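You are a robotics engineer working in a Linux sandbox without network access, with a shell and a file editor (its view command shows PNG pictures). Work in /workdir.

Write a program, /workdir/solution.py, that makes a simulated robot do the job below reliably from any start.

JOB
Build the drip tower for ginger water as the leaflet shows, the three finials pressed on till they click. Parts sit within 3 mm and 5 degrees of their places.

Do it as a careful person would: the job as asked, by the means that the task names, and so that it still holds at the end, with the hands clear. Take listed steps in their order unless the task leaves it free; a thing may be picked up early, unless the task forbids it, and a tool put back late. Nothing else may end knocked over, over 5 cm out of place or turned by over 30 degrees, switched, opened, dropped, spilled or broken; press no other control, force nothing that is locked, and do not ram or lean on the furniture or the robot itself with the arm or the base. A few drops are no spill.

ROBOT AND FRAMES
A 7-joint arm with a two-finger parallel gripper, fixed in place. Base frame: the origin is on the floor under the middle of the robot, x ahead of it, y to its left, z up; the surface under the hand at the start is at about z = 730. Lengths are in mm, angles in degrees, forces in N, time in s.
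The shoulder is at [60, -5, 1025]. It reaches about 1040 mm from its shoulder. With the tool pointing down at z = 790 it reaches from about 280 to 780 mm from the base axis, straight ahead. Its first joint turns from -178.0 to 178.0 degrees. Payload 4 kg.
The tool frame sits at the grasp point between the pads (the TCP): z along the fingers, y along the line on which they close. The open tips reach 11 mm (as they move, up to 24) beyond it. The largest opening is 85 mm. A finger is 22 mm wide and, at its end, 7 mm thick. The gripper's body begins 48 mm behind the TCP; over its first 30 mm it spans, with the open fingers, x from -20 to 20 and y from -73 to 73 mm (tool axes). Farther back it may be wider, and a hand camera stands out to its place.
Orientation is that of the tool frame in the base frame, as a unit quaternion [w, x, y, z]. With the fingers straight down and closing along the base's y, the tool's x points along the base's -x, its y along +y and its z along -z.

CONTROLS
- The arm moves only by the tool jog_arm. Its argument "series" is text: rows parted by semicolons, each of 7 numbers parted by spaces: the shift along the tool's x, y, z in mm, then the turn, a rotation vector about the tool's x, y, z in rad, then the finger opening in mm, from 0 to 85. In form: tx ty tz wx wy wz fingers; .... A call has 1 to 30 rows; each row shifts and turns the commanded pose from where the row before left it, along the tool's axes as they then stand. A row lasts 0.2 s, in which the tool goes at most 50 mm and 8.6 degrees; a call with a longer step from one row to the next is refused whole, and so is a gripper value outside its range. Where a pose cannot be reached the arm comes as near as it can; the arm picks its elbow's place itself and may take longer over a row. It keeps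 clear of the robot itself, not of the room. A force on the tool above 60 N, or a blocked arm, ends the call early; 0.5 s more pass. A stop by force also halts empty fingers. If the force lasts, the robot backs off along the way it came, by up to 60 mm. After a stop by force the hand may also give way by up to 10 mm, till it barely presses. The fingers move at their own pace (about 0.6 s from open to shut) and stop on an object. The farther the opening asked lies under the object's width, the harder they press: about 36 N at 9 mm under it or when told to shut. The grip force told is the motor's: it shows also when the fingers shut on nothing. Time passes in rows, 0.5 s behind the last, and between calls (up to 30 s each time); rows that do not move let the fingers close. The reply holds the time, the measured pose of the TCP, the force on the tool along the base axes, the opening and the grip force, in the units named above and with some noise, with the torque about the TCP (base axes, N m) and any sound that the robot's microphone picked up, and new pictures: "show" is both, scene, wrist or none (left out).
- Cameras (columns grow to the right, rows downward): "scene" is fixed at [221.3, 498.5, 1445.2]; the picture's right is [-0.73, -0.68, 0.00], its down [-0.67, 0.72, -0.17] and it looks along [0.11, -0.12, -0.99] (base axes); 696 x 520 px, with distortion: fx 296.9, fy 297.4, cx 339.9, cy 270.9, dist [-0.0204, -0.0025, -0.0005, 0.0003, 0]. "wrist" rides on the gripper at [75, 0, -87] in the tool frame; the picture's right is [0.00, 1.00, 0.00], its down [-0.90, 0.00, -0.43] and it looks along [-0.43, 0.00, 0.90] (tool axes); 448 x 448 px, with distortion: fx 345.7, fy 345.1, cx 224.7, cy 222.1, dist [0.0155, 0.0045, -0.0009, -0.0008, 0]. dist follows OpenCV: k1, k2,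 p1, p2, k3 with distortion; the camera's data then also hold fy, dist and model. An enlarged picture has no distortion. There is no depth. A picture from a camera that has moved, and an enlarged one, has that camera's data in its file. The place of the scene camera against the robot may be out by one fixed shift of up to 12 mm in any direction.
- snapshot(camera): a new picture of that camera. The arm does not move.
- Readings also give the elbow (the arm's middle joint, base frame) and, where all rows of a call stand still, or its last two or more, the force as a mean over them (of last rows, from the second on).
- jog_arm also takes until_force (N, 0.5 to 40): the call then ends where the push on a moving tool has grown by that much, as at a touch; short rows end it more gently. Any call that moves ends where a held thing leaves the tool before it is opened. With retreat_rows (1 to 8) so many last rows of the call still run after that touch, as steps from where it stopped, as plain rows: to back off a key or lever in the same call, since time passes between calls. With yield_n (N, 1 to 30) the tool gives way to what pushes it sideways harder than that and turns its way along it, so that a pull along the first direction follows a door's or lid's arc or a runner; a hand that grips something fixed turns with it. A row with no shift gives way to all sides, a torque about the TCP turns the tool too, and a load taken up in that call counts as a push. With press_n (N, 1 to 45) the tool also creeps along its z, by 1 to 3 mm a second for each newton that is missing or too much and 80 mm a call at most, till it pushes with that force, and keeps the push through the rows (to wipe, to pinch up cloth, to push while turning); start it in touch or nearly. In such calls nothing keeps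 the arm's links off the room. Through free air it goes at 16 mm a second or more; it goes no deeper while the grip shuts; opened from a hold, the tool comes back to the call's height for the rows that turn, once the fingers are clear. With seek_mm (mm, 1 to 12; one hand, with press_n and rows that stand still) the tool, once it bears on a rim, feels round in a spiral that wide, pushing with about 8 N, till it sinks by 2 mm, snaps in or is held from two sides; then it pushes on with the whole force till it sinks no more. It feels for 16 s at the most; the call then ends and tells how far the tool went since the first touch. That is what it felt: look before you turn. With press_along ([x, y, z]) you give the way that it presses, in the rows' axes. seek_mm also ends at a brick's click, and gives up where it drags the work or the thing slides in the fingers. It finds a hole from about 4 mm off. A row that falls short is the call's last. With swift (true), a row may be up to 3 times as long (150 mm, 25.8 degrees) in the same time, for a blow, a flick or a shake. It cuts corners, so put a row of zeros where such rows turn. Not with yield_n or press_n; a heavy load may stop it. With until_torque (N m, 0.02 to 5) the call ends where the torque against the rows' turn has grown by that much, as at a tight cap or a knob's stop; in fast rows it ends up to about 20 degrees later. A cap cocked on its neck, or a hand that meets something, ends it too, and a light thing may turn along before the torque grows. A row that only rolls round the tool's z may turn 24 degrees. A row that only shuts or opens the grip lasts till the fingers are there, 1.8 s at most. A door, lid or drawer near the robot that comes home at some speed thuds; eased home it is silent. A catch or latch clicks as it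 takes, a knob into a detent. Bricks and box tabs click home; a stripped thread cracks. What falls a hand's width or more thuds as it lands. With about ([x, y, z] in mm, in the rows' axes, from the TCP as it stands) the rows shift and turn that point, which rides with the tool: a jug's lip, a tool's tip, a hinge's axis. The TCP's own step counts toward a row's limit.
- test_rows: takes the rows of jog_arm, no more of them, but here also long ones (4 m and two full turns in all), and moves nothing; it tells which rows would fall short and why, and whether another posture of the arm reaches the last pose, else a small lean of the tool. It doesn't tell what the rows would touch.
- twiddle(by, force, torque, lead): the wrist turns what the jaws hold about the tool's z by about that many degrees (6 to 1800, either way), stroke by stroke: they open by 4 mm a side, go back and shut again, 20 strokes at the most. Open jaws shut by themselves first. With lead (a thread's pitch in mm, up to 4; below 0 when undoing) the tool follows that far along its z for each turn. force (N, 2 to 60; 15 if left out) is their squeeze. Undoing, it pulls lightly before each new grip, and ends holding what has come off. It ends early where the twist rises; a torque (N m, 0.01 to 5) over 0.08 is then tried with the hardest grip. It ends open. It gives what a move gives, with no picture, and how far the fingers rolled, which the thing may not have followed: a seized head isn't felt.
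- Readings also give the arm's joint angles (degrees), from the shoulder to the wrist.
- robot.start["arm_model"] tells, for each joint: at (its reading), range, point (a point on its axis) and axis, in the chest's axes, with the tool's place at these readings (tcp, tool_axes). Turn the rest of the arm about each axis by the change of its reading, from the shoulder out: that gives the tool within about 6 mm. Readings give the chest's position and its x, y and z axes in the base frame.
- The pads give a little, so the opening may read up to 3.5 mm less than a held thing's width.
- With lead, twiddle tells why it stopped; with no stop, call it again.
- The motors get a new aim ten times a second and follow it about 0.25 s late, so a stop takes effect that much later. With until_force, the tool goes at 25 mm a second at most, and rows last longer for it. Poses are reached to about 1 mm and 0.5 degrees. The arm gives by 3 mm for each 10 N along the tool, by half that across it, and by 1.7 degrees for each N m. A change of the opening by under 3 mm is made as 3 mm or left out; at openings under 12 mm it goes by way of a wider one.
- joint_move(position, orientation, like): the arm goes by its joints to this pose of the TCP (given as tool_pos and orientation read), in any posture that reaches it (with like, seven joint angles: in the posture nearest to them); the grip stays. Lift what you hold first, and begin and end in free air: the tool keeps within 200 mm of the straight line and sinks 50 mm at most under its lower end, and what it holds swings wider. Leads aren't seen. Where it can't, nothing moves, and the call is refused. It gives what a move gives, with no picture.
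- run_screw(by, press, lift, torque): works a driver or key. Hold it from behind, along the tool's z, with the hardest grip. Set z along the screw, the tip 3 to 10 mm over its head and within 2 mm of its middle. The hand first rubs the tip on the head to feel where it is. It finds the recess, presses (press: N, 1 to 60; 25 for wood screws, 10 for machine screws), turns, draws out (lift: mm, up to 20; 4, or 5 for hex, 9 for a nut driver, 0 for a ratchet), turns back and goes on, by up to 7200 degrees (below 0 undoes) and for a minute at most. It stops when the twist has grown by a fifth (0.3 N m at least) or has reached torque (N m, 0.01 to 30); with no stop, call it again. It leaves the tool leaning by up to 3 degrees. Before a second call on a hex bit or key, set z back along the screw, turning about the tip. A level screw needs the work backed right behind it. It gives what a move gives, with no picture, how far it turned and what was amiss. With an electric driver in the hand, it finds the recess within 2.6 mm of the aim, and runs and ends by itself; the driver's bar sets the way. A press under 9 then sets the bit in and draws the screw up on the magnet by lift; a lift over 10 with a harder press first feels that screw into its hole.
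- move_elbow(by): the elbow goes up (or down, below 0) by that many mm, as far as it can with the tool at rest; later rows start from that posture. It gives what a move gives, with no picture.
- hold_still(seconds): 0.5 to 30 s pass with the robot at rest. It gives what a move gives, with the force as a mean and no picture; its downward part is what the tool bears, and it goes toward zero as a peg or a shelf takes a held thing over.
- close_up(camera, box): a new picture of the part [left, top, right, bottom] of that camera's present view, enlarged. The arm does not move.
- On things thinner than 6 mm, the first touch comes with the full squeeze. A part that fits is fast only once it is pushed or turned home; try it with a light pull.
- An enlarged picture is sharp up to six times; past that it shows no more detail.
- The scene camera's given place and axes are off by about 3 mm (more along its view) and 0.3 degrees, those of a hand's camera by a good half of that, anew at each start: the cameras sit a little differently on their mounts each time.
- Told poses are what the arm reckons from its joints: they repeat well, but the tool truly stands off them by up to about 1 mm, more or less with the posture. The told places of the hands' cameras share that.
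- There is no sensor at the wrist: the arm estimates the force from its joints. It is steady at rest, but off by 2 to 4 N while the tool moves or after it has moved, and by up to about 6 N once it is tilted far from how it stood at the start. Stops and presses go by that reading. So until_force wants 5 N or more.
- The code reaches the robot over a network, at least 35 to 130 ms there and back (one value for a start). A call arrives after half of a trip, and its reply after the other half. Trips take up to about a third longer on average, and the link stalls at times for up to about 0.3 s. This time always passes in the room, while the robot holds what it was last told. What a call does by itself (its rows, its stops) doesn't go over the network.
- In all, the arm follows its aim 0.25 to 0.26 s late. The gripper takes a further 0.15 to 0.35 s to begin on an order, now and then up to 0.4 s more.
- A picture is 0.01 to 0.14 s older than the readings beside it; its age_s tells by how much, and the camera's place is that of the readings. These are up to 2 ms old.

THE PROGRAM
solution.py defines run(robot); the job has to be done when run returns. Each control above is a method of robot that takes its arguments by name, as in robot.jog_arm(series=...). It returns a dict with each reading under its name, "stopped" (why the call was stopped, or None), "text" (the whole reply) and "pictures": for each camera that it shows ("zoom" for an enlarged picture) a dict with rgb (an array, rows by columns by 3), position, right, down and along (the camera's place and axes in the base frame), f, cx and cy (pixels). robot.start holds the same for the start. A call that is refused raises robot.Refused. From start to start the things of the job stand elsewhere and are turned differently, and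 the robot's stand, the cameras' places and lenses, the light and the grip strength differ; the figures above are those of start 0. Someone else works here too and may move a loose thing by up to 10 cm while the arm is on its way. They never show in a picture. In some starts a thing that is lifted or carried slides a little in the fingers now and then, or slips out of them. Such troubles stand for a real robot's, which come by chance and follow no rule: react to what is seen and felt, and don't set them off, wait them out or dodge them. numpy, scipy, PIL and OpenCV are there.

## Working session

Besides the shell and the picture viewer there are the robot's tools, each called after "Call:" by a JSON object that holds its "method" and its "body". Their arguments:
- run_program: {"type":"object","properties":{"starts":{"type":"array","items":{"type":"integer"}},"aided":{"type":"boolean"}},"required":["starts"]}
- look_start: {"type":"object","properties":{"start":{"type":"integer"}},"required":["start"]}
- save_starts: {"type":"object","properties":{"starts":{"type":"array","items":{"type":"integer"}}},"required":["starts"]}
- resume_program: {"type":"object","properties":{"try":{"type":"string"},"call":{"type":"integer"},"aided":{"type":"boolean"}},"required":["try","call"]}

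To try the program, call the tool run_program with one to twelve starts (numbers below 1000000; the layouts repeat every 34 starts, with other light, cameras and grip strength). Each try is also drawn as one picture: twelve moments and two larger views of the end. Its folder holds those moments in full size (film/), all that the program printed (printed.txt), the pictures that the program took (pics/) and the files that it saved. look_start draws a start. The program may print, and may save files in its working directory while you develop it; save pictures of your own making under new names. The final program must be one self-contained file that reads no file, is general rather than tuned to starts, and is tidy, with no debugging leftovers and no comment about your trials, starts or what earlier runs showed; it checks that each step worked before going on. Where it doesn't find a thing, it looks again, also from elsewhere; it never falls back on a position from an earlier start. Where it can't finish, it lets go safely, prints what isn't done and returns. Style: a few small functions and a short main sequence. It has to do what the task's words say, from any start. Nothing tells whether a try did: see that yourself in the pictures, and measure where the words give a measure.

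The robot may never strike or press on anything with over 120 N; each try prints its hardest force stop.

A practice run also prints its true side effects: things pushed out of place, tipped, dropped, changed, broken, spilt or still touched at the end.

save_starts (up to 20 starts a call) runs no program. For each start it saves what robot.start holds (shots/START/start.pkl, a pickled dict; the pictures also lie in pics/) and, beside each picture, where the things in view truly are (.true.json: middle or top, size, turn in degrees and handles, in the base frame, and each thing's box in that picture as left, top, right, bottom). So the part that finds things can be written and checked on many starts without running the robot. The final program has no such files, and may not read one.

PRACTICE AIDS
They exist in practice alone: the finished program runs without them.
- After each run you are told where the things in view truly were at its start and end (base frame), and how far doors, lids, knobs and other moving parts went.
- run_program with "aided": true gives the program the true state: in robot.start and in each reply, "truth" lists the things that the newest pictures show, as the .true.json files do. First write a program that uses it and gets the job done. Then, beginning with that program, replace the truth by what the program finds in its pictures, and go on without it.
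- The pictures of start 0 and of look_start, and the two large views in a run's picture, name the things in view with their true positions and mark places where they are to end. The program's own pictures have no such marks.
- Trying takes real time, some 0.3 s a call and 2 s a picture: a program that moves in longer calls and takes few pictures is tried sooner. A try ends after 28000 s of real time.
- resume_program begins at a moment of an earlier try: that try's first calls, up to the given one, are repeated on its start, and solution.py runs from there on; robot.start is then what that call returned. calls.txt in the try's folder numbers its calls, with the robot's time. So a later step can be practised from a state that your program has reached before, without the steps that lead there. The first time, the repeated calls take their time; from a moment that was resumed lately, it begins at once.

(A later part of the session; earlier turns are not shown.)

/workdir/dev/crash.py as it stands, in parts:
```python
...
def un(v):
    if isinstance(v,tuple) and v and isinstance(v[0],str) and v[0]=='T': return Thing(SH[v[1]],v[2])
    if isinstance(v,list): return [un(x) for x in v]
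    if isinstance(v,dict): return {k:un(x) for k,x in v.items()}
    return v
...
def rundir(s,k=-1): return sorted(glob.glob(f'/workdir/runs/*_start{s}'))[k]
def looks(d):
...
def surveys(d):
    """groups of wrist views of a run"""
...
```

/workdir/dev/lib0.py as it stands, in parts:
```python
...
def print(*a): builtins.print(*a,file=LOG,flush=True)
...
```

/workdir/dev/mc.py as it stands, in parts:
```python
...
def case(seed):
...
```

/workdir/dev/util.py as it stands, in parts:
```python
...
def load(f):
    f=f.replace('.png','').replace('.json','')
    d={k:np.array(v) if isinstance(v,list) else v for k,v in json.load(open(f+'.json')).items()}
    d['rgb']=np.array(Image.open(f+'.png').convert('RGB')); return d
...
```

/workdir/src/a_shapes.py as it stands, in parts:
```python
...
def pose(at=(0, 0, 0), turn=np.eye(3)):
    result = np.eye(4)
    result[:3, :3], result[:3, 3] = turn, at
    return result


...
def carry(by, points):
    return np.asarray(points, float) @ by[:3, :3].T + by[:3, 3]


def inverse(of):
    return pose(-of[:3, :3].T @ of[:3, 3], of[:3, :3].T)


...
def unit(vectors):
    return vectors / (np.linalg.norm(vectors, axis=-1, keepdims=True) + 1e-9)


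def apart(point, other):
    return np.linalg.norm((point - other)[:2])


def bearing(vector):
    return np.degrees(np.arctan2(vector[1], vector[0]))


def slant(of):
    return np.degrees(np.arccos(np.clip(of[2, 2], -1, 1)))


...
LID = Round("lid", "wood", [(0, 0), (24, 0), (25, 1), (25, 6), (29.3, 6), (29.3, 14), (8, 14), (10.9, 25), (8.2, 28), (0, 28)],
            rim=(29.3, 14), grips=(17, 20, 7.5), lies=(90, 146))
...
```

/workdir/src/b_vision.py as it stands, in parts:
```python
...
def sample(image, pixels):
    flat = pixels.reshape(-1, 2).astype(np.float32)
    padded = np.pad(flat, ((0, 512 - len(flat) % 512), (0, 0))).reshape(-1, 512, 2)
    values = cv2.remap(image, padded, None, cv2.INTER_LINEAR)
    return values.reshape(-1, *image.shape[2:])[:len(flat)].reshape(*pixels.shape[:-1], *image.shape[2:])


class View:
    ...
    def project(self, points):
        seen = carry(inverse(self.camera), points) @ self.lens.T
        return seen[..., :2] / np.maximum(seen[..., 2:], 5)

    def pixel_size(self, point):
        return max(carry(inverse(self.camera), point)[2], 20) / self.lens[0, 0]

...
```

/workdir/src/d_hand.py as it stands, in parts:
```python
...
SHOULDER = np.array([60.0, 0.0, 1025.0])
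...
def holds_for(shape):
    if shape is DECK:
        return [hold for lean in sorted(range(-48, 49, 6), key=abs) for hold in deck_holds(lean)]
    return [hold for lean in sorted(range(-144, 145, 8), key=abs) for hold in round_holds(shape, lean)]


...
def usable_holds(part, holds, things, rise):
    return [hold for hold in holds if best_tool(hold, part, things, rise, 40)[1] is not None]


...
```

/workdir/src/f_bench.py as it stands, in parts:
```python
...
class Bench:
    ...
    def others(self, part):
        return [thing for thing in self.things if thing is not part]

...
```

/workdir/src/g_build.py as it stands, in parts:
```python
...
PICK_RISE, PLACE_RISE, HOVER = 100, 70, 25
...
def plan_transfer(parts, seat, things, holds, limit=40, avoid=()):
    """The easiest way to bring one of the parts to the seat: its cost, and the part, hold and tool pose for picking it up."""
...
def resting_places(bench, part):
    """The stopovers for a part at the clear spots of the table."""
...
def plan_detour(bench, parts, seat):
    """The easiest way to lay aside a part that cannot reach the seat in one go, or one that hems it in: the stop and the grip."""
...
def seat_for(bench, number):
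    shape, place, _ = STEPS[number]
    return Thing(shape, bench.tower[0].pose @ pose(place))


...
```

```bash
cd /workdir && cat src/a_shapes.py
```

```text
"""Builds the drip tower: finds the parts with the hand camera and sets them together in the leaflet's order.

Lengths are in mm. A pose is a 4 x 4 matrix; a part's z runs up its axis from its lowest point.
"""
from collections import Counter
from copy import copy
from functools import lru_cache
from itertools import islice, product

import cv2
import numpy as np
from scipy.ndimage import distance_transform_edt, maximum_filter
from scipy.optimize import least_squares
from scipy.spatial import ConvexHull
from scipy.spatial.transform import Rotation

TABLE = 730.0
UP = np.array([0.0, 0.0, 1.0])


class Trouble(Exception):
    """A step that did not work."""


LOG = open("log.txt", "w")  # DEV
np.set_printoptions(precision=1, suppress=True, linewidth=200)  # DEV
def log(*a): print(*a, file=LOG, flush=True)  # DEV


# ---------------------------------------------------------------- poses

def pose(at=(0, 0, 0), turn=np.eye(3)):
    result = np.eye(4)
    result[:3, :3], result[:3, 3] = turn, at
    return result


def spin(axes, *degrees):
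    return pose(turn=Rotation.from_euler(axes, degrees[0] if len(axes) == 1 else degrees, degrees=True).as_matrix())


def carry(by, points):
    return np.asarray(points, float) @ by[:3, :3].T + by[:3, 3]


def inverse(of):
    return pose(-of[:3, :3].T @ of[:3, 3], of[:3, :3].T)


def shifted(of, by):
    return pose(of[:3, 3] + by, of[:3, :3])


def twist(six):
    return pose(six[:3], Rotation.from_rotvec(six[3:]).as_matrix())


def unit(vectors):
    return vectors / (np.linalg.norm(vectors, axis=-1, keepdims=True) + 1e-9)


def apart(point, other):
    return np.linalg.norm((point - other)[:2])


def bearing(vector):
    return np.degrees(np.arctan2(vector[1], vector[0]))


def slant(of):
    return np.degrees(np.arccos(np.clip(of[2, 2], -1, 1)))


def on_its_side(of):
    return 15 < slant(of) < 165


def circle(radius, height, spacing=1.5):
    """Points on a level circle, and its outward directions there."""
    angles = np.linspace(0, 2 * np.pi, max(16, int(2 * np.pi * radius / spacing)), endpoint=False)
    out = np.c_[np.cos(angles), np.sin(angles), 0 * angles]
    return out * radius + height * UP, out


# ---------------------------------------------------------------- shapes

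class Round:
    """A turned part. Its profile of (radius, height) runs from the foot outwards, up and back to the axis.

    rim is the circle that shows best from above; grips are heights for the finger tips, the best first;
    lies are the slants of its axis at which it rests on its side.
    """
    CELL, MARGIN = 0.25, 30

    def __init__(self, name, colour, profile, rim, grips=(), lies=(90,)):
        self.name, self.colour, self.rim, self.grips, self.lies = name, colour, rim, grips, lies
        self.profile = np.array(profile, float)
        self.radius, self.height = self.profile.max(0)
        self.middle = UP * self.height / 2
        self.reach = np.hypot(self.radius, self.height / 2)
        self.normals = unit(np.diff(self.profile, axis=0)[:, ::-1] * [1, -1])
        size = (np.array([self.height + 2 * self.MARGIN, self.radius + self.MARGIN]) / self.CELL).astype(int)
        corners = np.round((self.profile + [0, self.MARGIN]) / self.CELL).astype(np.int32)
        solid = cv2.fillPoly(np.zeros(size, np.uint8), [corners], 1)
        self.field = (distance_transform_edt(1 - solid) - distance_transform_edt(solid)) * self.CELL

    def distance(self, points):
        cells = np.stack([points[..., 2] + self.MARGIN, np.hypot(points[..., 0], points[..., 1])], -1) / self.CELL
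        kept = np.clip(cells, 0, np.array(self.field.shape) - 1)
        index = (kept + 0.49).astype(int)
        return self.field[index[..., 0], index[..., 1]] + np.linalg.norm(cells - kept, axis=-1) * self.CELL

    def edges(self, eye):
        """Points and directions of the creases and outlines that face the eye."""
        points, directions = [], []
        for (radius, height), before, after in zip(self.profile[1:-1], self.normals[:-1], self.normals[1:]):
            ring, out = circle(radius, height)
            sight = eye - ring
            first, second = (((n[0] * out + n[1] * UP) * sight).sum(1) > 0 for n in (before, after))
            shown = (first != second) | ((before @ after < 0.87) & (first | (self.colour == "glass")))
            points.append(ring[shown])
            directions.append(np.cross(UP, out[shown]))
        for start, end, (across, upward) in zip(self.profile[:-1], self.profile[1:], self.normals):
            cosine = (across * start[0] - upward * (eye[2] - start[1])) / (across * np.hypot(*eye[:2]) + 1e-9)
            length = np.linalg.norm(end - start)
            if across > 0.1 and abs(cosine) < 0.97 and length > 1.5:
                line = start + np.outer((np.arange(int(length / 1.5)) + 0.5) / int(length / 1.5), end - start)
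                for angle in np.arctan2(eye[1], eye[0]) + np.arccos(cosine) * np.array([1, -1]):
                    plane = np.array([[np.cos(angle), np.sin(angle), 0], UP])
                    points.append(line @ plane)
                    directions.append(np.tile((end - start) @ plane / length, (len(line), 1)))
        return np.vstack(points), np.vstack(directions)

    def skin(self, eye):
        """Points that face the eye and show the part's colour."""
        points = [np.zeros((0, 3))]
        for start, end, (across, upward) in zip(self.profile[:-1], self.profile[1:], self.normals):
            count = int(np.linalg.norm(end - start) / 4) + 1
            for radius, height in start + np.outer((np.arange(count) + 0.5) / count, end - start):
                if radius > min(self.radius * 0.85, self.radius - 7 * (self.radius < 23)) and across > -0.1:
                    ring, out = circle(radius, height, 6)
                    points.append(ring[((across * out + upward * UP) * unit(eye - ring)).sum(1) > 0.4])
        return np.vstack(points)

    def hull(self):
        """Points all over the outside."""
        heights = np.linspace(0, self.height, int(self.height / 10) + 2)
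        return np.vstack([circle(self.width_at(height) / 2, height, 12)[0] for height in heights])

    def width_at(self, height):
        row = self.field[int((max(height, 0) + self.MARGIN) / self.CELL)]
        return 2 * self.CELL * np.flatnonzero(row <= 0.3).max()

    def resting(self, angle):
        """The pose in which it touches the table with its axis at this slant and its middle over the origin."""
        turn = spin("y", angle)
        lowest = (self.profile @ [-abs(turn[2, 0]), turn[2, 2]]).min()
        return shifted(turn, (TABLE - lowest) * UP - carry(turn, self.middle) * [1, 1, 0])


class Plate:
    """A flat part with round corners; holes are (x, y, radius, chamfer), the large one first."""

    def __init__(self, name, colour, size, holes=(), corner=12):
        self.name, self.colour, self.holes = name, colour, holes
        self.size, self.height = np.array(size, float), size[2]
        self.middle = UP * self.height / 2
        self.reach = self.radius = np.linalg.norm(self.size) / 2 - 4
        ring, out = circle(corner, self.height)
        points, outs = [ring + np.sign(out) * (self.size / 2 - corner)], [out]
        for out in np.array([[1, 0, 0], [0, 1, 0], [-1, 0, 0], [0, -1, 0]]):
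            along = np.cross(UP, out)
            half = abs(along) @ self.size / 2 - corner - 1
            points.append(out * self.size / 2 + np.outer(np.arange(-half, half, 2.5), along) + self.height * UP)
            outs.append(np.tile(out, (len(points[-1]), 1)))
        self.outline, self.out = np.vstack(points), np.vstack(outs)

    def distance(self, points):
        beyond = abs(points - self.middle) - self.size / 2
        result = np.linalg.norm(np.maximum(beyond, 0), axis=-1) + np.minimum(beyond.max(-1), 0)
        for x, y, radius, _ in self.holes[:1]:
            inside = np.maximum(radius - np.hypot(points[..., 0] - x, points[..., 1] - y), 0)
            result = np.where(inside > 0, np.hypot(inside, np.maximum(result, 0)), result)
        return result

    def edges(self, eye):
        facing = (self.out * unit(eye - self.outline)).sum(1) > 0.1
        points, outs = [self.outline, self.outline[facing] - self.height * UP], [self.out, self.out[facing]]
        for x, y, radius, chamfer in self.holes:
            for ring, out in (circle(radius, self.height - chamfer, 1), circle(radius + chamfer, self.height, 2)):
                points.append(ring + [x, y, 0])
                outs.append(out)
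        return np.vstack(points), np.cross(UP, np.vstack(outs))

    def skin(self, eye):
        grid = np.stack(np.meshgrid(*(np.linspace(4 - half, half - 4, 9) for half in self.size[:2] / 2), self.height), -1)
        points = grid.reshape(-1, 3)
        for x, y, radius, _ in self.holes:
            points = points[np.hypot(points[:, 0] - x, points[:, 1] - y) > radius + 4]
        return points

    def hull(self):
        return np.vstack([self.outline[::5], self.outline[::5] - self.height * UP])


def basket(name, colour, top):
    return Round(name, colour, [(0, 0), (21.9, 0), (22.9, 1), (22.9, 6), (27.05, 6), (27.05, top - 0.6), (26.5, top), (24.7, top),
                                (23.5, top - 1.2), (23.5, top - 8), (0, top - 8)], rim=(27, top), grips=(top - 16, top - 12))


AXIS = np.array([0.0, -15.0, 0.0])
POST_PLACES = [AXIS + carry(spin("z", angle), [60, 0, 0]) for angle in (90, 210, 330)]
POST_HOLES = [(x, y, 5.45, 1.1) for x, y, _ in POST_PLACES]

BASE = Plate("base", "neutral", (156, 140, 22), [(0, -15, 29.8, 1.2)] + POST_HOLES)
DECK = Plate("deck", "wood", (132, 118, 12), [(0, -15, 18, 1.2)] + POST_HOLES)
RACK = Plate("rack", "neutral", (215, 137, 34), corner=5)
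LEAFLET = Plate("leaflet", "neutral", (440, 310, 6))
BUMP = Plate("bump", "neutral", (10, 10, 40), corner=2)  # stands for something unseen that a finger tip has met
CARAFE = Round("carafe", "glass", [(0, 0), (29.1, 0), (29.1, 45), (27, 62), (25.2, 62), (27, 45), (27, 4), (0, 4)],
               rim=(26.6, 62), grips=(28, 36))
PALE_POST = Round("pale post", "pale wood", [(0, 0), (4, 0), (5, 1), (5, 14), (9, 14), (9, 99), (5, 99), (5, 122), (4, 123), (0, 123)],
                  rim=(9, 99), grips=(70, 82, 55))
DARK_POST = Round("dark post", "dark wood", [(0, 0), (9, 0), (9, 122), (5, 122), (5, 143), (4, 144), (0, 144)],
                  rim=(9, 122), grips=(93, 105, 78))
FUNNEL = Round("funnel", "neutral", [(0, 0), (4, 0), (17.4, 18), (17.4, 28), (27.05, 28), (27.05, 55.4), (26.5, 56), (24.7, 56),
                                     (23.5, 54.8), (23.5, 32), (0, 32)], rim=(27, 56), grips=(35, 42), lies=(51, 90))
FILTER = Round("filter disc", "neutral", [(0, 0), (22.5, 0), (22.5, 2.5), (6.4, 2.5), (6.4, 16), (5.4, 17), (0, 17)],
               rim=(22.5, 2.5), grips=(10, -3), lies=(140,))
GINGER = basket("ginger basket", "magenta", 34)
CUMIN = basket("cumin basket", "green", 26)
LEMON = basket("lemon peel basket", "gold", 26)
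FINIAL = Round("finial", "gold", [(0, 12), (5.3, 12), (5.3, 1.1), (6.4, 0), (9.8, 0), (10.6, 0.8), (10.6, 16.2), (4, 21), (0, 22)],
               rim=(10.6, 16), grips=(4, 7), lies=(90, 131))
VALVE = Round("valve", "gold", [(0, 0), (2.5, 0), (17.4, 18.5), (17.4, 28), (20.9, 28), (20.9, 47.4), (20.3, 48), (11.9, 48),
                                (10.6, 46.7), (10.6, 34), (0, 34)], rim=(20.8, 48), grips=(32, 37), lies=(51, 70, 90))
TANK = Round("tank", "glass", [(0, 0), (9.7, 0), (9.7, 12), (23, 12), (28.9, 18), (28.9, 74), (25.8, 74), (25.8, 18), (0, 18)],
             rim=(28.9, 74), grips=(44, 54), lies=(42, 90))
LID = Round("lid", "wood", [(0, 0), (24, 0), (25, 1), (25, 6), (29.3, 6), (29.3, 14), (8, 14), (10.9, 25), (8.2, 28), (0, 28)],
            rim=(29.3, 14), grips=(17, 20, 7.5), lies=(90, 146))
RING = Round("ring", "neutral", [(0, 0), (29, 0), (29, 18), (11.5, 18), (10.3, 16.8), (10.3, 1), (0, 1)], rim=(29, 18))

# The leaflet's steps: the part, the place of its foot in the base's frame, and how far it slides into or onto its seat.
STEPS = [(CARAFE, AXIS + 18 * UP, 4),
         *[(PALE_POST, place + 8 * UP, 14) for place in POST_PLACES],
         (DECK, 107 * UP, 24),
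         (FUNNEL, AXIS + 91 * UP, 28),
         (FILTER, AXIS + 123 * UP, 24),
         (GINGER, AXIS + 141 * UP, 6),
         (CUMIN, AXIS + 169 * UP, 6),
         (LEMON, AXIS + 189 * UP, 6),
         *[(DARK_POST, place + 119 * UP, 12) for place in POST_PLACES],
         (DECK, 241 * UP, 22),
         *[(FINIAL, place + 253 * UP, 10) for place in POST_PLACES],
         (VALVE, AXIS + 225 * UP, 28),
         (TANK, AXIS + 261 * UP, 12),
         (LID, AXIS + 327 * UP, 6)]
DROPS = {FILTER: 14}  # how high over its seat a part is let go where the fingers have no room to follow it in
PARTS = [shape for shape, _, _ in STEPS]
STOCK = Counter([BASE, RACK, RING] + PARTS)
POSTS = (PALE_POST, DARK_POST)
RACK_PLACES = [(side * x, y, 0) for side in (1, -1) for x in (-83.5, -33.5, 16.5) for y in (-31, 31)]
NESTS = {  # how high over the table a part stands in a holder
    (RACK, PALE_POST): 20, (RACK, DARK_POST): 12, (RACK, FUNNEL): 6, (RACK, VALVE): 6, (RING, TANK): 1}


class Thing:
    """A shape at a pose."""

    def __init__(self, shape, at):
        self.shape, self.pose = shape, at

    @property
    def middle(self):
        return carry(self.pose, self.shape.middle)

    def hull(self):
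        return carry(self.pose, self.shape.hull())

    def moved(self, by):
        return Thing(self.shape, by @ self.pose)

    def distance(self, points):
        return self.shape.distance(carry(inverse(self.pose), points))

    def covers(self, point, margin):
        """Whether the point lies in the thing's bulk, or over or under it."""
        plumb = point * [1, 1, 0] + np.outer(TABLE + np.arange(0, 280, 2), UP)
        if isinstance(self.shape, Round):
            return self.distance(plumb).min() < margin + 1
        local = carry(inverse(self.pose), plumb) - self.shape.middle
        return (abs(local) < self.shape.size / 2 + [margin, margin, 1]).all(1).any()
```

```bash
cd /workdir && cat src/b_vision.py src/c_find.py
```

```text
# ---------------------------------------------------------------- pictures

CAMERA = np.array([75.0, 0.0, -87.0])  # in the tool's frame
NEUTRAL = (0.18, -0.14)  # log of red / green and of blue / green of a grey thing, less the table's
HUES = {  # hue and its spread in degrees, and the least strength
    "table": (142, 40, 0.11), "gold": (-84, 19, 0.25), "magenta": (20, 40, 0.3), "green": (-140, 35, 0.3),
    "wood": (-56, 19, 0.2), "pale wood": (-62, 17, 0.2), "dark wood": (-47, 25, 0.2)}


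def table_tint(pictures):
    """The log of the table's colour in this light: it is the bluest large thing in view."""
    pixels = np.log(np.vstack([cv2.blur(p["rgb"], (3, 3))[::4, ::4].reshape(-1, 3) for p in pictures]) + 10.0)
    pixels = pixels[pixels[:, 1] > np.log(70)]
    blueness = pixels[:, 2] - pixels[:, 0]
    return np.median(pixels[blueness > np.percentile(blueness, 88) - 0.15], axis=0)


def beyond_table(table, points):
    """How far the points lie outside the table, which is given by the lines of its edges."""
    return (points[..., :2] @ table[:, :2].T + table[:, 2]).max(-1)


def sample(image, pixels):
    flat = pixels.reshape(-1, 2).astype(np.float32)
    padded = np.pad(flat, ((0, 512 - len(flat) % 512), (0, 0))).reshape(-1, 512, 2)
    values = cv2.remap(image, padded, None, cv2.INTER_LINEAR)
    return values.reshape(-1, *image.shape[2:])[:len(flat)].reshape(*pixels.shape[:-1], *image.shape[2:])


class View:
    """A picture freed of distortion, with its camera's pose and the pixels that the fingers leave free."""

    def __init__(self, picture, tool, opening, tint, offset, correction):
        self.lens = np.array([[picture["f"], 0, picture["cx"]], [0, picture.get("fy", picture["f"]), picture["cy"]], [0, 0, 1]])
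        rgb = picture["rgb"].astype(np.float32)
        if "dist" in picture:
            maps = cv2.initUndistortRectifyMap(self.lens, np.array(picture["dist"]), None, self.lens, rgb.shape[1::-1], cv2.CV_32F)
            rgb = np.maximum(cv2.remap(rgb, *maps, cv2.INTER_CUBIC, borderMode=cv2.BORDER_REPLICATE), 0)
        self.rgb, self.tint, self.cache = rgb, tint, {}
        axes = Rotation.from_matrix(np.c_[picture["right"], picture["down"], picture["along"]]).as_matrix()
        self.told = pose(picture["position"] - offset, axes)
        self.camera = self.told if correction is None else self.told @ correction
        self.free = np.pad(np.ones(np.array(rgb.shape[:2]) - 8, np.float32), 4)
        for corners, wide in finger_blocks(opening):
            self.blank(carry(tool, prism(corners, wide, 20)))

    @property
    def eye(self):
        return self.camera[:3, 3]

    def project(self, points):
        seen = carry(inverse(self.camera), points) @ self.lens.T
        return seen[..., :2] / np.maximum(seen[..., 2:], 5)

    def pixel_size(self, point):
        return max(carry(inverse(self.camera), point)[2], 20) / self.lens[0, 0]

    def without(self, things, table):
        """The picture with these things blanked out, and with them all that lies beyond the table's edges."""
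        rows, columns = np.indices(self.free.shape)
        rays = np.dstack([columns, rows, np.ones_like(rows)]) @ (self.camera[:3, :3] @ np.linalg.inv(self.lens)).T
        spots = self.eye + rays * (TABLE - self.eye[2]) / np.minimum(rays[..., 2:], -0.01)
        view = copy(self)
        view.free, view.cache = self.free * (beyond_table(table, spots) < 0), {}
        for thing in things:
            view.blank(thing.hull())
        return view

    def blank(self, points):
        points = points[carry(inverse(self.camera), points)[:, 2] > 5]
        if len(points):
            corners = np.clip(self.project(points[:, None] + 1.5 * np.r_[np.eye(3), -np.eye(3)]), -5000, 5000)
            cv2.fillConvexPoly(self.free, cv2.convexHull(corners.reshape(-1, 2).astype(np.int32)), 0)

    def gradients(self, blur):
        """The colour's slopes along columns and rows, in units of the picture's grain."""
        if ("slope", blur) not in self.cache:
            image = np.sqrt(cv2.GaussianBlur(self.rgb, (0, 0), blur) + 25)
            slopes = [cv2.Sobel(image, cv2.CV_32F, *order) for order in ((1, 0), (0, 1))]
            grain = np.percentile(np.sqrt((slopes[0] ** 2 + slopes[1] ** 2).sum(2))[self.rgb.max(2) > 50], 35) + 0.02
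            self.cache["slope", blur] = [slope / grain for slope in slopes]
        return self.cache["slope", blur]

    def edge_ways(self, blur):
        """Cosine and sine of twice each pixel's edge angle, fading where there is no edge."""
        if ("way", blur) not in self.cache:
            x, y = self.gradients(blur)
            xx, yy, xy = (x * x).sum(2), (y * y).sum(2), (x * y).sum(2)
            self.cache["way", blur] = np.dstack([xx - yy, 2 * xy]) * (self.free / (xx + yy + 9))[..., None]
        return self.cache["way", blur]

    def colour(self, name):
        """How much each pixel is of this colour, from 0 to 1."""
        if name not in self.cache:
            red, green, blue = cv2.split(np.log(cv2.GaussianBlur(self.rgb, (0, 0), 0.7) + 10) - np.float32(self.tint))
            u, v = red - green - NEUTRAL[0], blue - green - NEUTRAL[1]
            if name == "neutral":
                match = np.clip((0.13 - np.hypot(u, v)) / 0.05, 0, 1) * (green > -1.15)
            elif name == "no table":
                match = np.clip(np.maximum(red - green, green - blue) / 0.1, 0, 1)
            elif name == "glass":
                match = np.clip((0.32 - np.hypot(u + 0.08, v - 0.05)) / 0.1, 0, 1)
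            else:
                hue, (middle, spread, least) = np.degrees(np.arctan2(v, u)), HUES[name]
                off = abs((hue - middle + 180) % 360 - 180)
                match = np.clip((spread - off) / 6 + 0.5, 0, 1) * np.clip(np.hypot(u, v) / least * 2 - 1, 0, 1)
                darkness = np.clip((u - 0.15 * green + 0.01 * hue + 0.19) / 0.08, 0, 1)
                match *= {"pale wood": 1 - darkness, "dark wood": darkness}.get(name, 1)
            self.cache[name] = (match * self.free).astype(np.float32)
        return self.cache[name]


# ---------------------------------------------------------------- fitting shapes to pictures

RAY_STEPS = np.geomspace(2, 260, 50)


def in_sight(view, points, blockers):
    shown = sample(view.free, view.project(points)) > 0.99
    ways = unit(view.eye - points)
    for thing in blockers:
        near = shown & (np.linalg.norm(np.cross(thing.middle - points, ways), axis=1) < thing.shape.reach + 5)
        if thing.shape.colour != "glass" and near.any():
            shown[near] = thing.distance(points[near, None] + ways[near, None] * RAY_STEPS[:, None]).min(1) > -0.5
    return shown


def outline(view, things, others=()):
    """The visible edge points of the things, and the edges' directions there."""
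    edges = [(thing.pose, *thing.shape.edges(carry(inverse(thing.pose), view.eye))) for thing in things]
    points = np.vstack([carry(at, points) for at, points, _ in edges])
    directions = np.vstack([directions @ at[:3, :3].T for at, _, directions in edges])
    shown = in_sight(view, points, {*things, *others})
    return points[shown], directions[shown]


def across_edges(view, points, directions):
    pixels = view.project(points)
    return pixels, unit(view.project(points + 0.2 * directions) - pixels)[:, ::-1] * [1, -1]


def nearest_edges(view, pixels, normals, reach):
    """For each pixel, the offset along its normal to the likeliest edge within reach, and that edge's weight."""
    steps = np.linspace(-1, 1, 2 * int(min(reach * 2.5 + 2, 30)) + 1) * (reach * 2.5 + 1)
    spots = pixels[:, None] + normals[:, None] * steps[:, None]
    x, y = (sample(slope, spots) for slope in view.gradients(0.9))
    nx, ny = normals[:, :1, None], normals[:, 1:, None]
    over, along = ((x * nx + y * ny) ** 2).sum(2), ((x * ny - y * nx) ** 2).sum(2)
    before, peak, after = np.sqrt(over[:, :-2]), np.sqrt(over[:, 1:-1]), np.sqrt(over[:, 2:])
    offsets = steps[1:-1] + (steps[1] - steps[0]) * (after - before) / (2 * np.maximum(2 * peak - before - after, 1e-6))
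    clearness = np.maximum((over - 2 * along) / (over + 6), 0)[:, 1:-1] * (peak > before) * (peak >= after)
    weights = clearness * np.exp(-0.5 * (offsets / reach) ** 2)
    rows, best = np.arange(len(pixels)), (weights * peak ** 0.4).argmax(1)
    return np.where(weights[rows, best] > 0, offsets[rows, best], 0), weights[rows, best]


def refine(views, things, freedom, others=(), axes=np.eye(3), reach=2.0):
    """Draws the things' edges onto the pictures', all as one. freedom: how far they may shift and turn along the axes.

    Returns the move that does it and the share of the edges that the pictures then bear out; the faint edges of glass count more.
    """
    scale = np.r_[freedom[:3], np.radians(freedom[3:])]
    pivot, change, support = pose(things[0].middle, axes), np.zeros(6), 0.0
    others = [thing for thing in others if thing not in things]

    def move(by):
        return pivot @ twist(by * scale) @ inverse(pivot)

    for step, narrowing in enumerate((1, 1, 0.6, 0.4, 0.25, 0.15, 0.1, 0.1)):
        if step in (0, 3):
            drawn = move(change)
            outlines = [(view, *outline(view, [thing.moved(drawn) for thing in things], others)) for view in views]
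        since, *nudged = (move(change + 0.01 * row) @ inverse(drawn) for row in np.eye(7, 6, -1))
        matrix, vector, found = np.eye(6), -change, []
        for view, points, directions in outlines:
            if len(points) >= 8:
                size = view.pixel_size(things[0].middle)
                spread = max(reach * narrowing / size, 0.35 / size, 0.9)
                pixels, normals = across_edges(view, carry(since, points), directions @ since[:3, :3].T)
                offsets, weights = nearest_edges(view, pixels, normals, spread)
                slopes = np.stack([((view.project(carry(by, points)) - pixels) * normals).sum(1) / 0.01 for by in nudged])
                weighted = slopes * weights / (2 * spread) ** 2
                matrix, vector, found = matrix + weighted @ slopes.T, vector + weighted @ offsets, found + list(weights)
        change, support = change + np.linalg.solve(matrix, vector), sum(found) / max(len(found), 30)
    return move(change), support * (1.5 if things[0].shape.colour == "glass" else 1)


def slide(views, things, span, others=(), axes=np.eye(3)[:2]):
    """Tries the things at every shift within span along the axes; returns the best move and how well the edges agree there."""
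    step = max(0.6, span / 25, 1.1 * min(view.pixel_size(things[0].middle) for view in views))
    line = np.arange(-int(span / step), int(span / step) + 1) * step
    shifts = np.stack(np.meshgrid(*[line] * len(axes)), -1).reshape(-1, len(axes)) @ axes
    total, count = np.zeros(len(shifts)), 0
    for view in views:
        points, directions = outline(view, things, others)
        points, directions = (values[::len(points) // 150 + 1] for values in (points, directions))
        if len(points):
            x, y = across_edges(view, points, directions)[1].T
            blur = 0.9 if view.pixel_size(things[0].middle) > 0.33 else 2.0
            ways = sample(view.edge_ways(blur), view.project(points[:, None] + shifts))
            total, count = total + np.einsum("psc,cp->s", ways, [x * x - y * y, 2 * x * y]), count + len(points)
    return pose(shifts[total.argmax()]), total.max() / max(count, 30)


def colour_share(views, thing, others=()):
    shares = []
    for view in views:
        points = carry(thing.pose, thing.shape.skin(carry(inverse(thing.pose), view.eye)))
        shares += list(sample(view.colour(thing.shape.colour), view.project(points))[in_sight(view, points, {thing, *others})])
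    return np.mean(shares) if shares else 0.0


# ---------------------------------------------------------------- finding things

POSSIBLE, LIKELY, CLEAR, SURE = 0.2, 0.3, 0.4, 0.5  # likenesses


class Chart:
    """A level grid on which the pictures are laid over one another."""

    def __init__(self, views, ahead=1100, cell=2.0):
        self.views, self.cell = views, cell
        self.places = np.stack(np.meshgrid(np.arange(-150, ahead, cell), np.arange(-950, 950, cell), 0), -1)[:, :, 0]

    def index(self, spot):
        return tuple(np.round((spot - self.places[0, 0])[1::-1] / self.cell).astype(int))

    def laid(self, height, layer):
        """The mean over the pictures of a layer, as it shows at this height."""
        total, count = 0, 0
        for view in self.views:
            plane = view.lens @ inverse(view.camera)[:3] @ np.c_[np.eye(4, 2) * self.cell, [*self.places[0, 0, :2], height, 1]]
            values, free = (cv2.warpPerspective(image, plane, self.places.shape[1::-1], flags=cv2.INTER_LINEAR | cv2.WARP_INVERSE_MAP)
                            for image in (layer(view), view.free))
            total, count = total + np.atleast_3d(values), count + free
        return np.squeeze(total / np.maximum(count, 1)[..., None])

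    def colour(self, name, height):
        return self.laid(height, lambda view: view.colour(name))

    def round_mean(self, image, inner, outer, weight=np.ones_like):
        line = np.arange(-int(outer / self.cell), int(outer / self.cell) + 1) * self.cell
        x, y = np.meshgrid(line, line)
        band = np.clip(np.minimum(np.hypot(x, y) - inner, outer - np.hypot(x, y)) / self.cell, 0, 1)
        return cv2.filter2D(image, -1, band * weight(2 * np.arctan2(y, x)) / band.sum())

    def peaks(self, score):
        rows, columns = np.nonzero((score == maximum_filter(score, 9)) & (score > 0.1))
        return self.places[rows, columns][np.argsort(-score[rows, columns])]

    def rims(self, shape):
        """Where a circle like the shape's rim shows in its colour, the likeliest place first."""
        radius, height = shape.rim

        def ways(view):
            turn = np.radians(2 * bearing(view.camera[:, 0]))
            return view.edge_ways(0.9) @ np.float32([[np.cos(turn), np.sin(turn)], [np.sin(turn), -np.cos(turn)]])

        edges, band = self.laid(TABLE + height + 2, ways), (radius - self.cell, radius + self.cell)
        score = self.round_mean(edges[..., 0], *band, np.cos) + self.round_mean(edges[..., 1], *band, np.sin)
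        return self.peaks(score * self.round_mean(maximum_filter(self.colour(shape.colour, TABLE + height), 3), *band))

    def matches(self, image, pattern, span, yaws):
        """The level poses at which a pattern of weights, given as a function of x and y, fits the image best."""
        line = np.arange(-int(span / self.cell), int(span / self.cell) + 1) * self.cell
        grid = np.stack(np.meshgrid(line, line, 0), -1)[:, :, 0]
        scores, turns = np.zeros_like(image), np.zeros_like(image)
        for yaw in yaws:
            score = cv2.filter2D(image, -1, pattern(*np.moveaxis(carry(spin("z", -yaw), grid), -1, 0)[:2]))
            scores, turns = np.maximum(score, scores), np.where(score > scores, np.float32(yaw), turns)
        for spot in self.peaks(scores):
            yield pose(spot + TABLE * UP) @ spin("z", turns[self.index(spot)])

    def boxes(self, image, length, width):
        def pattern(x, y):
            beyond = np.maximum(abs(x) - length / 2, abs(y) - width / 2)
            inner, outer = (beyond < 0) * (0.25 + (beyond > -10)), (beyond > 0) & (beyond < 10)
            return inner / inner.sum() - outer / outer.sum()

        return self.matches(image, pattern, np.hypot(length, width) / 2 + 16, range(0, 180, 3))

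    def patches(self, shape):
        """Where a patch shows against the table that could be the shape on its side, the likeliest place first."""
        height = TABLE + 0.8 * shape.radius
        image = self.laid(height, lambda view: view.colour(shape.colour) * view.colour("no table"))
        return self.boxes(image, 0.8 * max(shape.height, 1.5 * shape.radius), 1.6 * shape.radius)

    def leaflet(self):
        """The leaflet leans back from a long straight foot that has table before it and at both ends."""
        def pattern(x, y):
            around = (abs(x) < 250) & (abs(y) < 30) & ((y < 0) | (abs(x) > 215))
            sheet = (abs(x) < 205) & (y > 0) & (y < 60)
            return around * (1 + 4 * (y > 0)) / around.sum() - sheet / sheet.sum()

        foot = next(self.matches(2 * self.colour("table", TABLE) - 1, pattern, 260, range(-130, 50, 2)))
        return Thing(LEAFLET, foot @ spin("x", 60) @ pose([0, LEAFLET.size[1] / 2, -LEAFLET.height]))

    def clear_spots(self):
        """The roomiest places within easy reach, each with the radius of the bare table round it."""
        room = distance_transform_edt(self.colour("table", TABLE) > 0.7) * self.cell
        reach = np.linalg.norm((self.places - SHOULDER)[..., :2], axis=-1)
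        merit = (room - 0.1 * abs(reach - 530)) * (reach > 350) * (reach < 720)
        return [(spot, room[self.index(spot)]) for spot in self.peaks(merit)[:6]]

    def table_edges(self):
        table = cv2.erode(np.uint8(self.colour("table", TABLE) > 0.6), np.ones((3, 3)))
        _, labels, stats, _ = cv2.connectedComponentsWithStats(table)
        return ConvexHull(self.places[labels == 1 + stats[1:, -1].argmax()][:, :2]).equations


def best_views(views, point, count=4):
    """The sharpest pictures of a point."""
    showing = [view for view in views if sample(view.free, view.project(point + 12 * np.eye(3))).min() > 0.99]
    showing.sort(key=lambda view: view.pixel_size(point))
    return [view for view in showing[:count] if view.pixel_size(point) < 2 * showing[0].pixel_size(point)]


def freedom_of(thing):
    """How far from a first guess a thing at rest may be, along and about the base axes."""
    if thing.shape is DECK:
        return [4, 4, 4, 4, 4, 4]
    if isinstance(thing.shape, Plate):
        return [4, 4, 0.01, 0.01, 0.01, 3]
    return [3, 3, 0.7, 1.5, 1.5, 8] if on_its_side(thing.pose) else [3, 3, 0.01, 0.01, 0.01, 0.01]


def stands_out(view, thing):
    """How much more of the thing's colour, or less of the table's, shows within its outline than just round it."""
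    pixels = view.project(thing.hull())
    border, middle = pixels[ConvexHull(pixels).vertices], pixels.mean(0)
    layers = [view.colour("no table"), view.colour(thing.shape.colour)][:1 if thing.shape.colour == "glass" else 2]
    within, around = (np.array([sample(layer, middle + scale * (border - middle)).mean() for layer in layers]) for scale in (0.6, 1.2))
    return (within - around).max()


def likeness(views, thing, known):
    """How well the pictures bear out the thing's edges and colour, from 0 to about 1."""
    score = np.mean([refine([view], [thing], [0.3, 0.3, 0.01, 0.01, 0.01, 0.01], known, reach=1)[1] for view in views])
    if thing.shape is FINIAL and slant(thing.pose) > 165:
        score *= 1.25  # its outline is the same either way up, so the edges of its hole must decide
    if slant(thing.pose) > 15:
        contrast = np.mean([stands_out(view, thing) for view in views])
        score *= min(2.5 * contrast, 1.4) if thing.shape.colour == "glass" else min(0.5 + contrast, 1)
    return score * min(1, 0.1 + 1.3 * colour_share(views, thing, known))


def best_fit(views, guesses, span, known):
    """The best of several guesses at one thing, drawn onto the pictures, after its likeness."""
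    views, fits = best_views(views, guesses[0].middle), [(0.0, guesses[0])]
    slid = sorted(((*slide(views, [guess], span, known), guess) for guess in guesses if views), key=lambda entry: -entry[1])
    for move, _, thing in slid[:1 + len(slid) // 12]:
        thing = thing.moved(move)
        for reach in (4, 2):
            thing = thing.moved(refine(views, [thing], freedom_of(thing), known, reach=reach)[0])
        fits.append((likeness(views, thing, known), thing))
    return max(fits, key=lambda fit: fit[0])


def floor_lift(spot, known):
    """How high over the table the highest plate at a spot has its top."""
    plates = [thing for thing in known if thing.shape in (BASE, DECK, RACK) and thing.covers(spot, 0)]
    return max((plate.middle[2] + plate.shape.height / 2 - TABLE for plate in plates), default=0)


def overlap(thing, other):
    """Whether two things would take up the same room, rather than one rest in or on the other."""
    for holder, part in ((thing, other), (other, thing)):
        on_top = holder.shape in (BASE, DECK, RACK) and isinstance(part.shape, Round) and part.hull()[:, 2].min() > holder.middle[2]
        if on_top or (holder.shape, part.shape) in NESTS:
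            return False
    return thing.covers(other.middle, other.shape.radius * 0.2) or other.covers(thing.middle, thing.shape.radius * 0.2)


def standing_at(shape, spot, known):
    """The shape upright at a spot, on the table or in its holder."""
    lifts = [NESTS[thing.shape, shape] for thing in known if (thing.shape, shape) in NESTS and thing.covers(spot, 0)]
    return Thing(shape, pose([*spot[:2], TABLE + max(lifts, default=0)]))


def standing_guesses(chart, shape, known):
    """Yields the guesses at one thing after the other, each with the span over which to slide them."""
    if isinstance(shape, Plate):
        lifts, turns = ((0, 11), range(0, 360, 90)) if shape is DECK else ((0,), (0, 180))
        for at in chart.boxes(chart.colour(shape.colour, TABLE + shape.height), *shape.size[:2]):
            yield [Thing(shape, shifted(at, lift * UP) @ spin("z", turn)) for turn in turns for lift in lifts], 8
    elif shape in POSTS:
        for rack in (thing for thing in known if thing.shape is RACK):
            for spot in carry(rack.pose, RACK_PLACES):
                yield [standing_at(shape, spot, known)], 7
    if isinstance(shape, Round):
        for spot in chart.rims(shape):
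            yield [standing_at(shape, spot, known)], 4


def fallen_at(shape, spot, angle, known):
    """The shape with its axis at this slant, on the table or on the plate at a spot. Glass does not show against a plate."""
    lift = 0 if shape.colour == "glass" else floor_lift(spot, known)
    return Thing(shape, pose([*spot[:2], lift]) @ shape.resting(angle))


def turned(thing, turns):
    return [thing.moved(pose(thing.middle) @ turn @ pose(-thing.middle)) for turn in turns]


def fallen_fits(views, shape, spot, known):
    """Fits of a shape that fell at a spot: on its head, upright on a plate, and in each way of lying, turned every way.

    A lying part has much the same outline after a quarter or a half turn, so those are tried once more.
    """
    ends = (180, 0) if floor_lift(spot, known) else (180,)
    fits = [best_fit(views, [fallen_at(shape, spot, angle, known)], 20, known) for angle in ends]
    for angle in shape.lies:
        fits.append(best_fit(views, turned(fallen_at(shape, spot, angle, known), TURNS), 20, known))
        fits += [best_fit(views, [guess], 14, known) for guess in turned(fits[-1][1], TURNS[6::6]) if fits[-1][0] > POSSIBLE]
    return fits


def likeliest(fits, known, least):
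    """The things of those fits, best first, that have room and are still missing from the stock."""
    chosen = []
    for score, thing in sorted(fits, key=lambda fit: -fit[0]):
        present = known + chosen
        if score > least and missing(thing.shape, present) and not any(overlap(thing, other) for other in present):
            chosen.append(thing)
    return chosen


def missing(shape, known):
    return STOCK[shape] - sum(thing.shape is shape for thing in known)
```

```bash
cd /workdir/dev && cat > t53.py <<'EOF'
from mc import *
d,n,b,part=case(65); seat=seat_for(b,n)
print([(s[:2],round(r),round(apart(s,SHOULDER))) for s,r in b.spots], part.middle, bearing(part.pose[:,2]))
for k in range(3):
    d=plan_detour(b,[part],seat)
    stop,(p,hold,tool)=d
    print('stop',stop.middle,slant(stop.pose),bearing(stop.pose[:,2]),'hold lean',180-slant(hold.tool),hold.rough)
    b.loose.remove(part); part=stop; b.loose.append(part)
    H=usable_holds(part,holds_for(LID),b.others(part),PICK_RISE)
    print('  holds',sorted({(round(slant(h.tool))) for h in H}))
    for s,a in resting_places(b,part):
        if slant(s.pose)<50:
            c,g=plan_transfer([part],s,b.things,H,200)
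            if g: print('   ->',s.middle,bearing(s.pose[:,2]),'%.1f'%c)
EOF
time python3 t53.py
```

```text
[(array([ 14., 598.]), 105, 600), (array([126., 714.]), 105, 717), (array([178., 710.]), 102, 720), (array([622.,  98.]), 84, 570), (array([598., 106.]), 82, 548), (array([594., 418.]), 88, 678)] [552.4 399.8 746.4] -20.979650429460392
stop [ 14.  598.  746.4] 146.0 89.99999999999999 hold lean 143.99999999999997 False
  holds [36, 44, 52]
stop [ 14.  598.  746.4] 146.0 89.99999999999999 hold lean 143.99999999999997 False
  holds [36, 44, 52]
stop [ 14.  598.  746.4] 146.0 89.99999999999999 hold lean 143.99999999999997 False
  holds [36, 44, 52]
real	2m32.825s
user	2m32.704s
sys	0m0.092s
```

```bash
cd /workdir && ls; ls shots | tr '\n' ' '; ls runs | tr '\n' ' '; ls runs/037; ls runs/037/* | head -30; cat NOTES* 2>/dev/null | head -50
```

```text
build.sh
dev
pics
runs
shots
solution.py
src
src_bak1
src_bak2
src_bak3
src_bak4
src_bak5
start0
top.py
v
0 1 10 11 12 13 14 15 16 17 18 19 2 20 21 22 23 24 25 26 27 28 29 3 30 31 32 33 4 5 6 7 8 9 003_start0 004_start0 005_start5 006_start5 007_start5 008_start5 009_start5 010_start5 011_start0 011_start1 011_start16 011_start19 011_start26 011_start28 012_start5 013_start5 014_start5 015_start5 016_start5 017_start5 018_start5 019_start5 020_start5 021_start5 022_start5 023_start0 023_start16 023_start17 024_start1 024_start17 024_start18 024_start19 024_start20 024_start22 024_start26 024_start33 024_start8 024_start9 025_start1 025_start17 025_start18 025_start26 025_start8 025_start9 026_start1 026_start17 026_start18 026_start26 026_start33 026_start8 027_start17 027_start2 027_start26 027_start3 027_start4 027_start8 028_start10 028_start11 028_start12 028_start4 028_start6 028_start7 029_start4 030_start4 031_start4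 032_start4 033_start10 033_start13 033_start14 033_start15 033_start21 033_start23 034_start24 034_start25 034_start27 034_start28 034_start29 034_start30 035_start1 035_start18 035_start31 035_start32 035_start5 035_start9 036_start37 036_start40 036_start46 036_start51 036_start54 036_start56 037_start102 037_start139 037_start174 037_start209 037_start244 037_start85 # Notes (dev only)
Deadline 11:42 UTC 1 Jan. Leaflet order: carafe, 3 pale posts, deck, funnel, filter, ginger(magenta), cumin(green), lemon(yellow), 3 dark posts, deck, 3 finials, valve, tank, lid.
Truth lists only 16 things (no finials/tank/lid). Each try costs ~1.3k tokens of output. shots/N has start data for layouts 0..33.
Lying at start: funnel(51deg) layouts 0,9,19,22; valve(72deg) 19,26. In rack: funnel 5,10; valve 5,22. Tank in white ring: 16. Far base: 17,18,20. far deck: 1,33,8,11.
dev/util.py: load/proj/plane/side/hcat ; dev/mont.py out cols size files
Geometry (mm): holes on r=60 circle about (0,-15) of base/deck at 90,210,330 deg; hole d10.9 chamfer d13; deck centre hole d36 (ch 38.3); base recess d59.5 (ch 62); corner r12. rack top 764.
Arm: command accumulates (track own aim), stick-slip +-0.5mm. Pole of scene camera at ~(35,+-240) counts as robot self (joint_move may be refused near az>75). Leaflet A3 420x297 leaning 30deg.
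Hand: body r38 z<-100; palm y42 x30; knuckles y73 (open) z-30..-92; box x-39..-58 z-85..-120; camera x65..97 z-83..-115; vision module x<=77 z-137..-168 y45.
Unguarded fast descent hit 81N once -> always guard.
runs/011_start{0,1,16,19,26,28}/idx.pkl: list of (tag,picture,tool_pos,quat,width), tags survey/base/<part name>; truth.pkl beside it.
Pole actually at (-48,+-170). Rack: u -74..141, v -65..72 about the 6 posts' centre (v from pale to dark row). Source is split in src/*.py (concatenated by build.sh into solution.py).
Finial: r10.6 cylinder to 16, cone top; can rest on its head (hole up). A lying finial once crept 0.3 mm/s and the tower moved with it (028_start4). Lid's gold knob looks like a finial from above.ls: cannot access 'runs/037': No such file or directory
ls: cannot access 'runs/037/*': No such file or directory
```

```bash
cd /workdir && ls runs/037_start85 | head -20; ls runs/037_start85/pics | head -8; cat runs/037_start85/pics/$(ls runs/037_start85/pics | grep json | sed -n 3p); echo; cat dev/crash.py; cat dev/data.py | head -60
```

```text
calls.txt
crash0.pkl
film
film.png
log.txt
looks.pkl
pics
printed.txt
solution.py
000_scene.json
000_scene.png
000_wrist.json
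000_wrist.png
005_wrist.json
005_wrist.png
007_wrist.json
007_wrist.png
{"position": [135.7, 434.2, 1177.8], "right": [0.9845, -0.1756, 0.0019], "down": [-0.175, -0.98, 0.0949], "along": [-0.0148, -0.0937, -0.9955], "f": 345.7, "cx": 224.7, "cy": 222.1, "fy": 345.1, "dist": [0.0155, 0.0045, -0.0009, -0.0008, 0], "model": "radial", "age_s": 0.038}
from data import *
np.set_printoptions(precision=1,suppress=True,linewidth=170)
SH={s.name:s for s in [*STOCK,LEAFLET]}
def un(v):
    if isinstance(v,tuple) and v and isinstance(v[0],str) and v[0]=='T': return Thing(SH[v[1]],v[2])
    if isinstance(v,list): return [un(x) for x in v]
    if isinstance(v,dict): return {k:un(x) for k,x in v.items()}
    return v
def crash(d,k=0): return {n:un(l) for n,l in pickle.load(open(d+f'/crash{k}.pkl','rb'))}

from util import load
import json
def rundir(s,k=-1): return sorted(glob.glob(f'/workdir/runs/*_start{s}'))[k]
def looks(d):
    L=un(pickle.load(open(d+'/looks.pkl','rb')))
    J=[(f,json.load(open(f))) for f in sorted(glob.glob(d+'/pics/*.json')) if 'true' not in f and 'scene' not in f]
    k=0
    for l in L:
        p=l['told'][:3,3]+l['offset']
        e=[np.linalg.norm(np.array(j['position'])-p)+abs(j['cx']-l['lens'][0,2])+abs(j['cy']-l['lens'][1,2])+abs(j['f']-l['lens'][0,0])+1e-4*i+(i<k)*0.3 for i,(f,j) in enumerate(J)]
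        k=int(np.argmin(e)); l['file']=J[k][0]; k+=1
    return L
def view_of(l,corr=None): return View(load(l['file']),l['at'],l['width'],l['tint'],l['offset'],l['correction'] if corr is None else corr)
def surveys(d):
    """groups of wrist views of a run"""
    try: l=un(pickle.load(open(d+'/looks.pkl','rb')))[-1]
    except Exception: l=None
    fs=sorted(glob.glob(d+'/pics/*_wrist.png'),key=lambda f:int(f.split('/')[-1].split('_')[0]))[1:]
    ns=[int(f.split('/')[-1].split('_')[0]) for f in fs]
    groups=[[]]
    for i,f in enumerate(fs):
        if i and ns[i]-ns[i-1]>7: groups.append([])
        groups[-1].append(f)
    if l: mount=inverse(l['at'])@l['told']; off,corr=l['offset'],l['correction']
    else: mount=pose(CAMERA,np.c_[[0,1,0],[-.9,0,-.43],[-.43,0,.9]]); off,corr=np.zeros(3),None
    def mk(g):
        P=[load(f) for f in g]; tint=table_tint(P); V=[]
        for p in P:
            told=pose(p['position']-off,Rotation.from_matrix(np.c_[p['right'],p['down'],p['along']]).as_matrix())
            V.append(View(p,told@np.linalg.inv(mount),85,tint,off,corr))
        return V
    return [lambda g=g:mk(g) for g in groups]
import sys,pickle,glob,time
sys.path.insert(0,'/workdir/dev')
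for f in sorted(glob.glob('/workdir/src/*.py')): exec(compile(open(f).read(),f,'exec'))
from PIL import Image
from util import hcat
def toolpose(t,q): return pose(t,Rotation.from_quat([*q[1:],q[0]]).as_matrix())
def dataset(s,corr=np.eye(4),run='011'):
    I=pickle.load(open(f'/workdir/runs/{run}_start{s}/idx.pkl','rb'));T=pickle.load(open(f'/workdir/runs/{run}_start{s}/truth.pkl','rb'))
    tint=table_tint([i[1] for i in I if i[0]=='survey'])
    V=[]; off=np.median([p["position"]-carry(toolpose(t,q),CAMERA) for _,p,t,q,w in I],0)
    for tag,p,t,q,w in I:
        v=View(p,toolpose(t,q),w,tint,off,corr); v.tag=tag; v.tool=toolpose(t,q); V.append(v)
    return V,T
def draw(v,things,k=1,others=(),crop=None,size=None):
    im=cv2.resize((v.rgb*(0.5+0.5*v.free[...,None])).clip(0,255).astype('u1'),None,fx=k,fy=k,interpolation=cv2.INTER_CUBIC)
    for t in things:
        P,_=outline(v,[t],others)
        for x,y in (v.project(P)+.5)*k-.5: 
            if 0<=x<im.shape[1]-1 and 0<=y<im.shape[0]-1: im[int(y+.5),int(x+.5)]=(255,0,0) if t.shape.colour not in('magenta','wood') else (0,255,0)
    im=Image.fromarray(im)
    if crop:
        c=v.project(things[0].middle)*k; h=crop/v.pixel_size(things[0].middle)*k; im=im.crop([int(a) for a in (c[0]-h,c[1]-h,c[0]+h,c[1]+h)])
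    if size: im=im.resize((size,size),Image.LANCZOS)
    return im
```

```bash
cd /workdir/dev && cat > t54.py <<'EOF'
from crash import *
ims=[]
for s in [85,102,139,174,209,244,37,40,46,54,56,24,25,27,28,29]:
    d=rundir(s); l=un(pickle.load(open(d+'/looks.pkl','rb')))[0]
    leaf=l['loose'][0]; V=surveys(d)[0]()
    g=np.stack(np.meshgrid(np.arange(-220,220,1.1),np.arange(155,-155,-1.1),[6.0]),-1)[:,:,0]
    P=carry(leaf.pose,g); best=np.zeros(P.shape); sc=np.zeros(P.shape[:2])
    for v in V:
        px=v.project(P); f=sample(v.free,px)*(carry(inverse(v.camera),P)[...,2]>20)
        q=f*abs(unit(v.eye-leaf.middle)@leaf.pose[:3,2])/v.pixel_size(leaf.middle)
        c=sample(v.rgb,px); m=q>sc; best[m]=c[m]; sc[m]=q[m]
    ims.append(best.clip(0,255).astype('u1'))
Image.fromarray(np.vstack([np.hstack(ims[i:i+4]) for i in range(0,16,4)])).save('/workdir/v/a.png')
EOF
python3 t54.py
```

```text
(no output)
```

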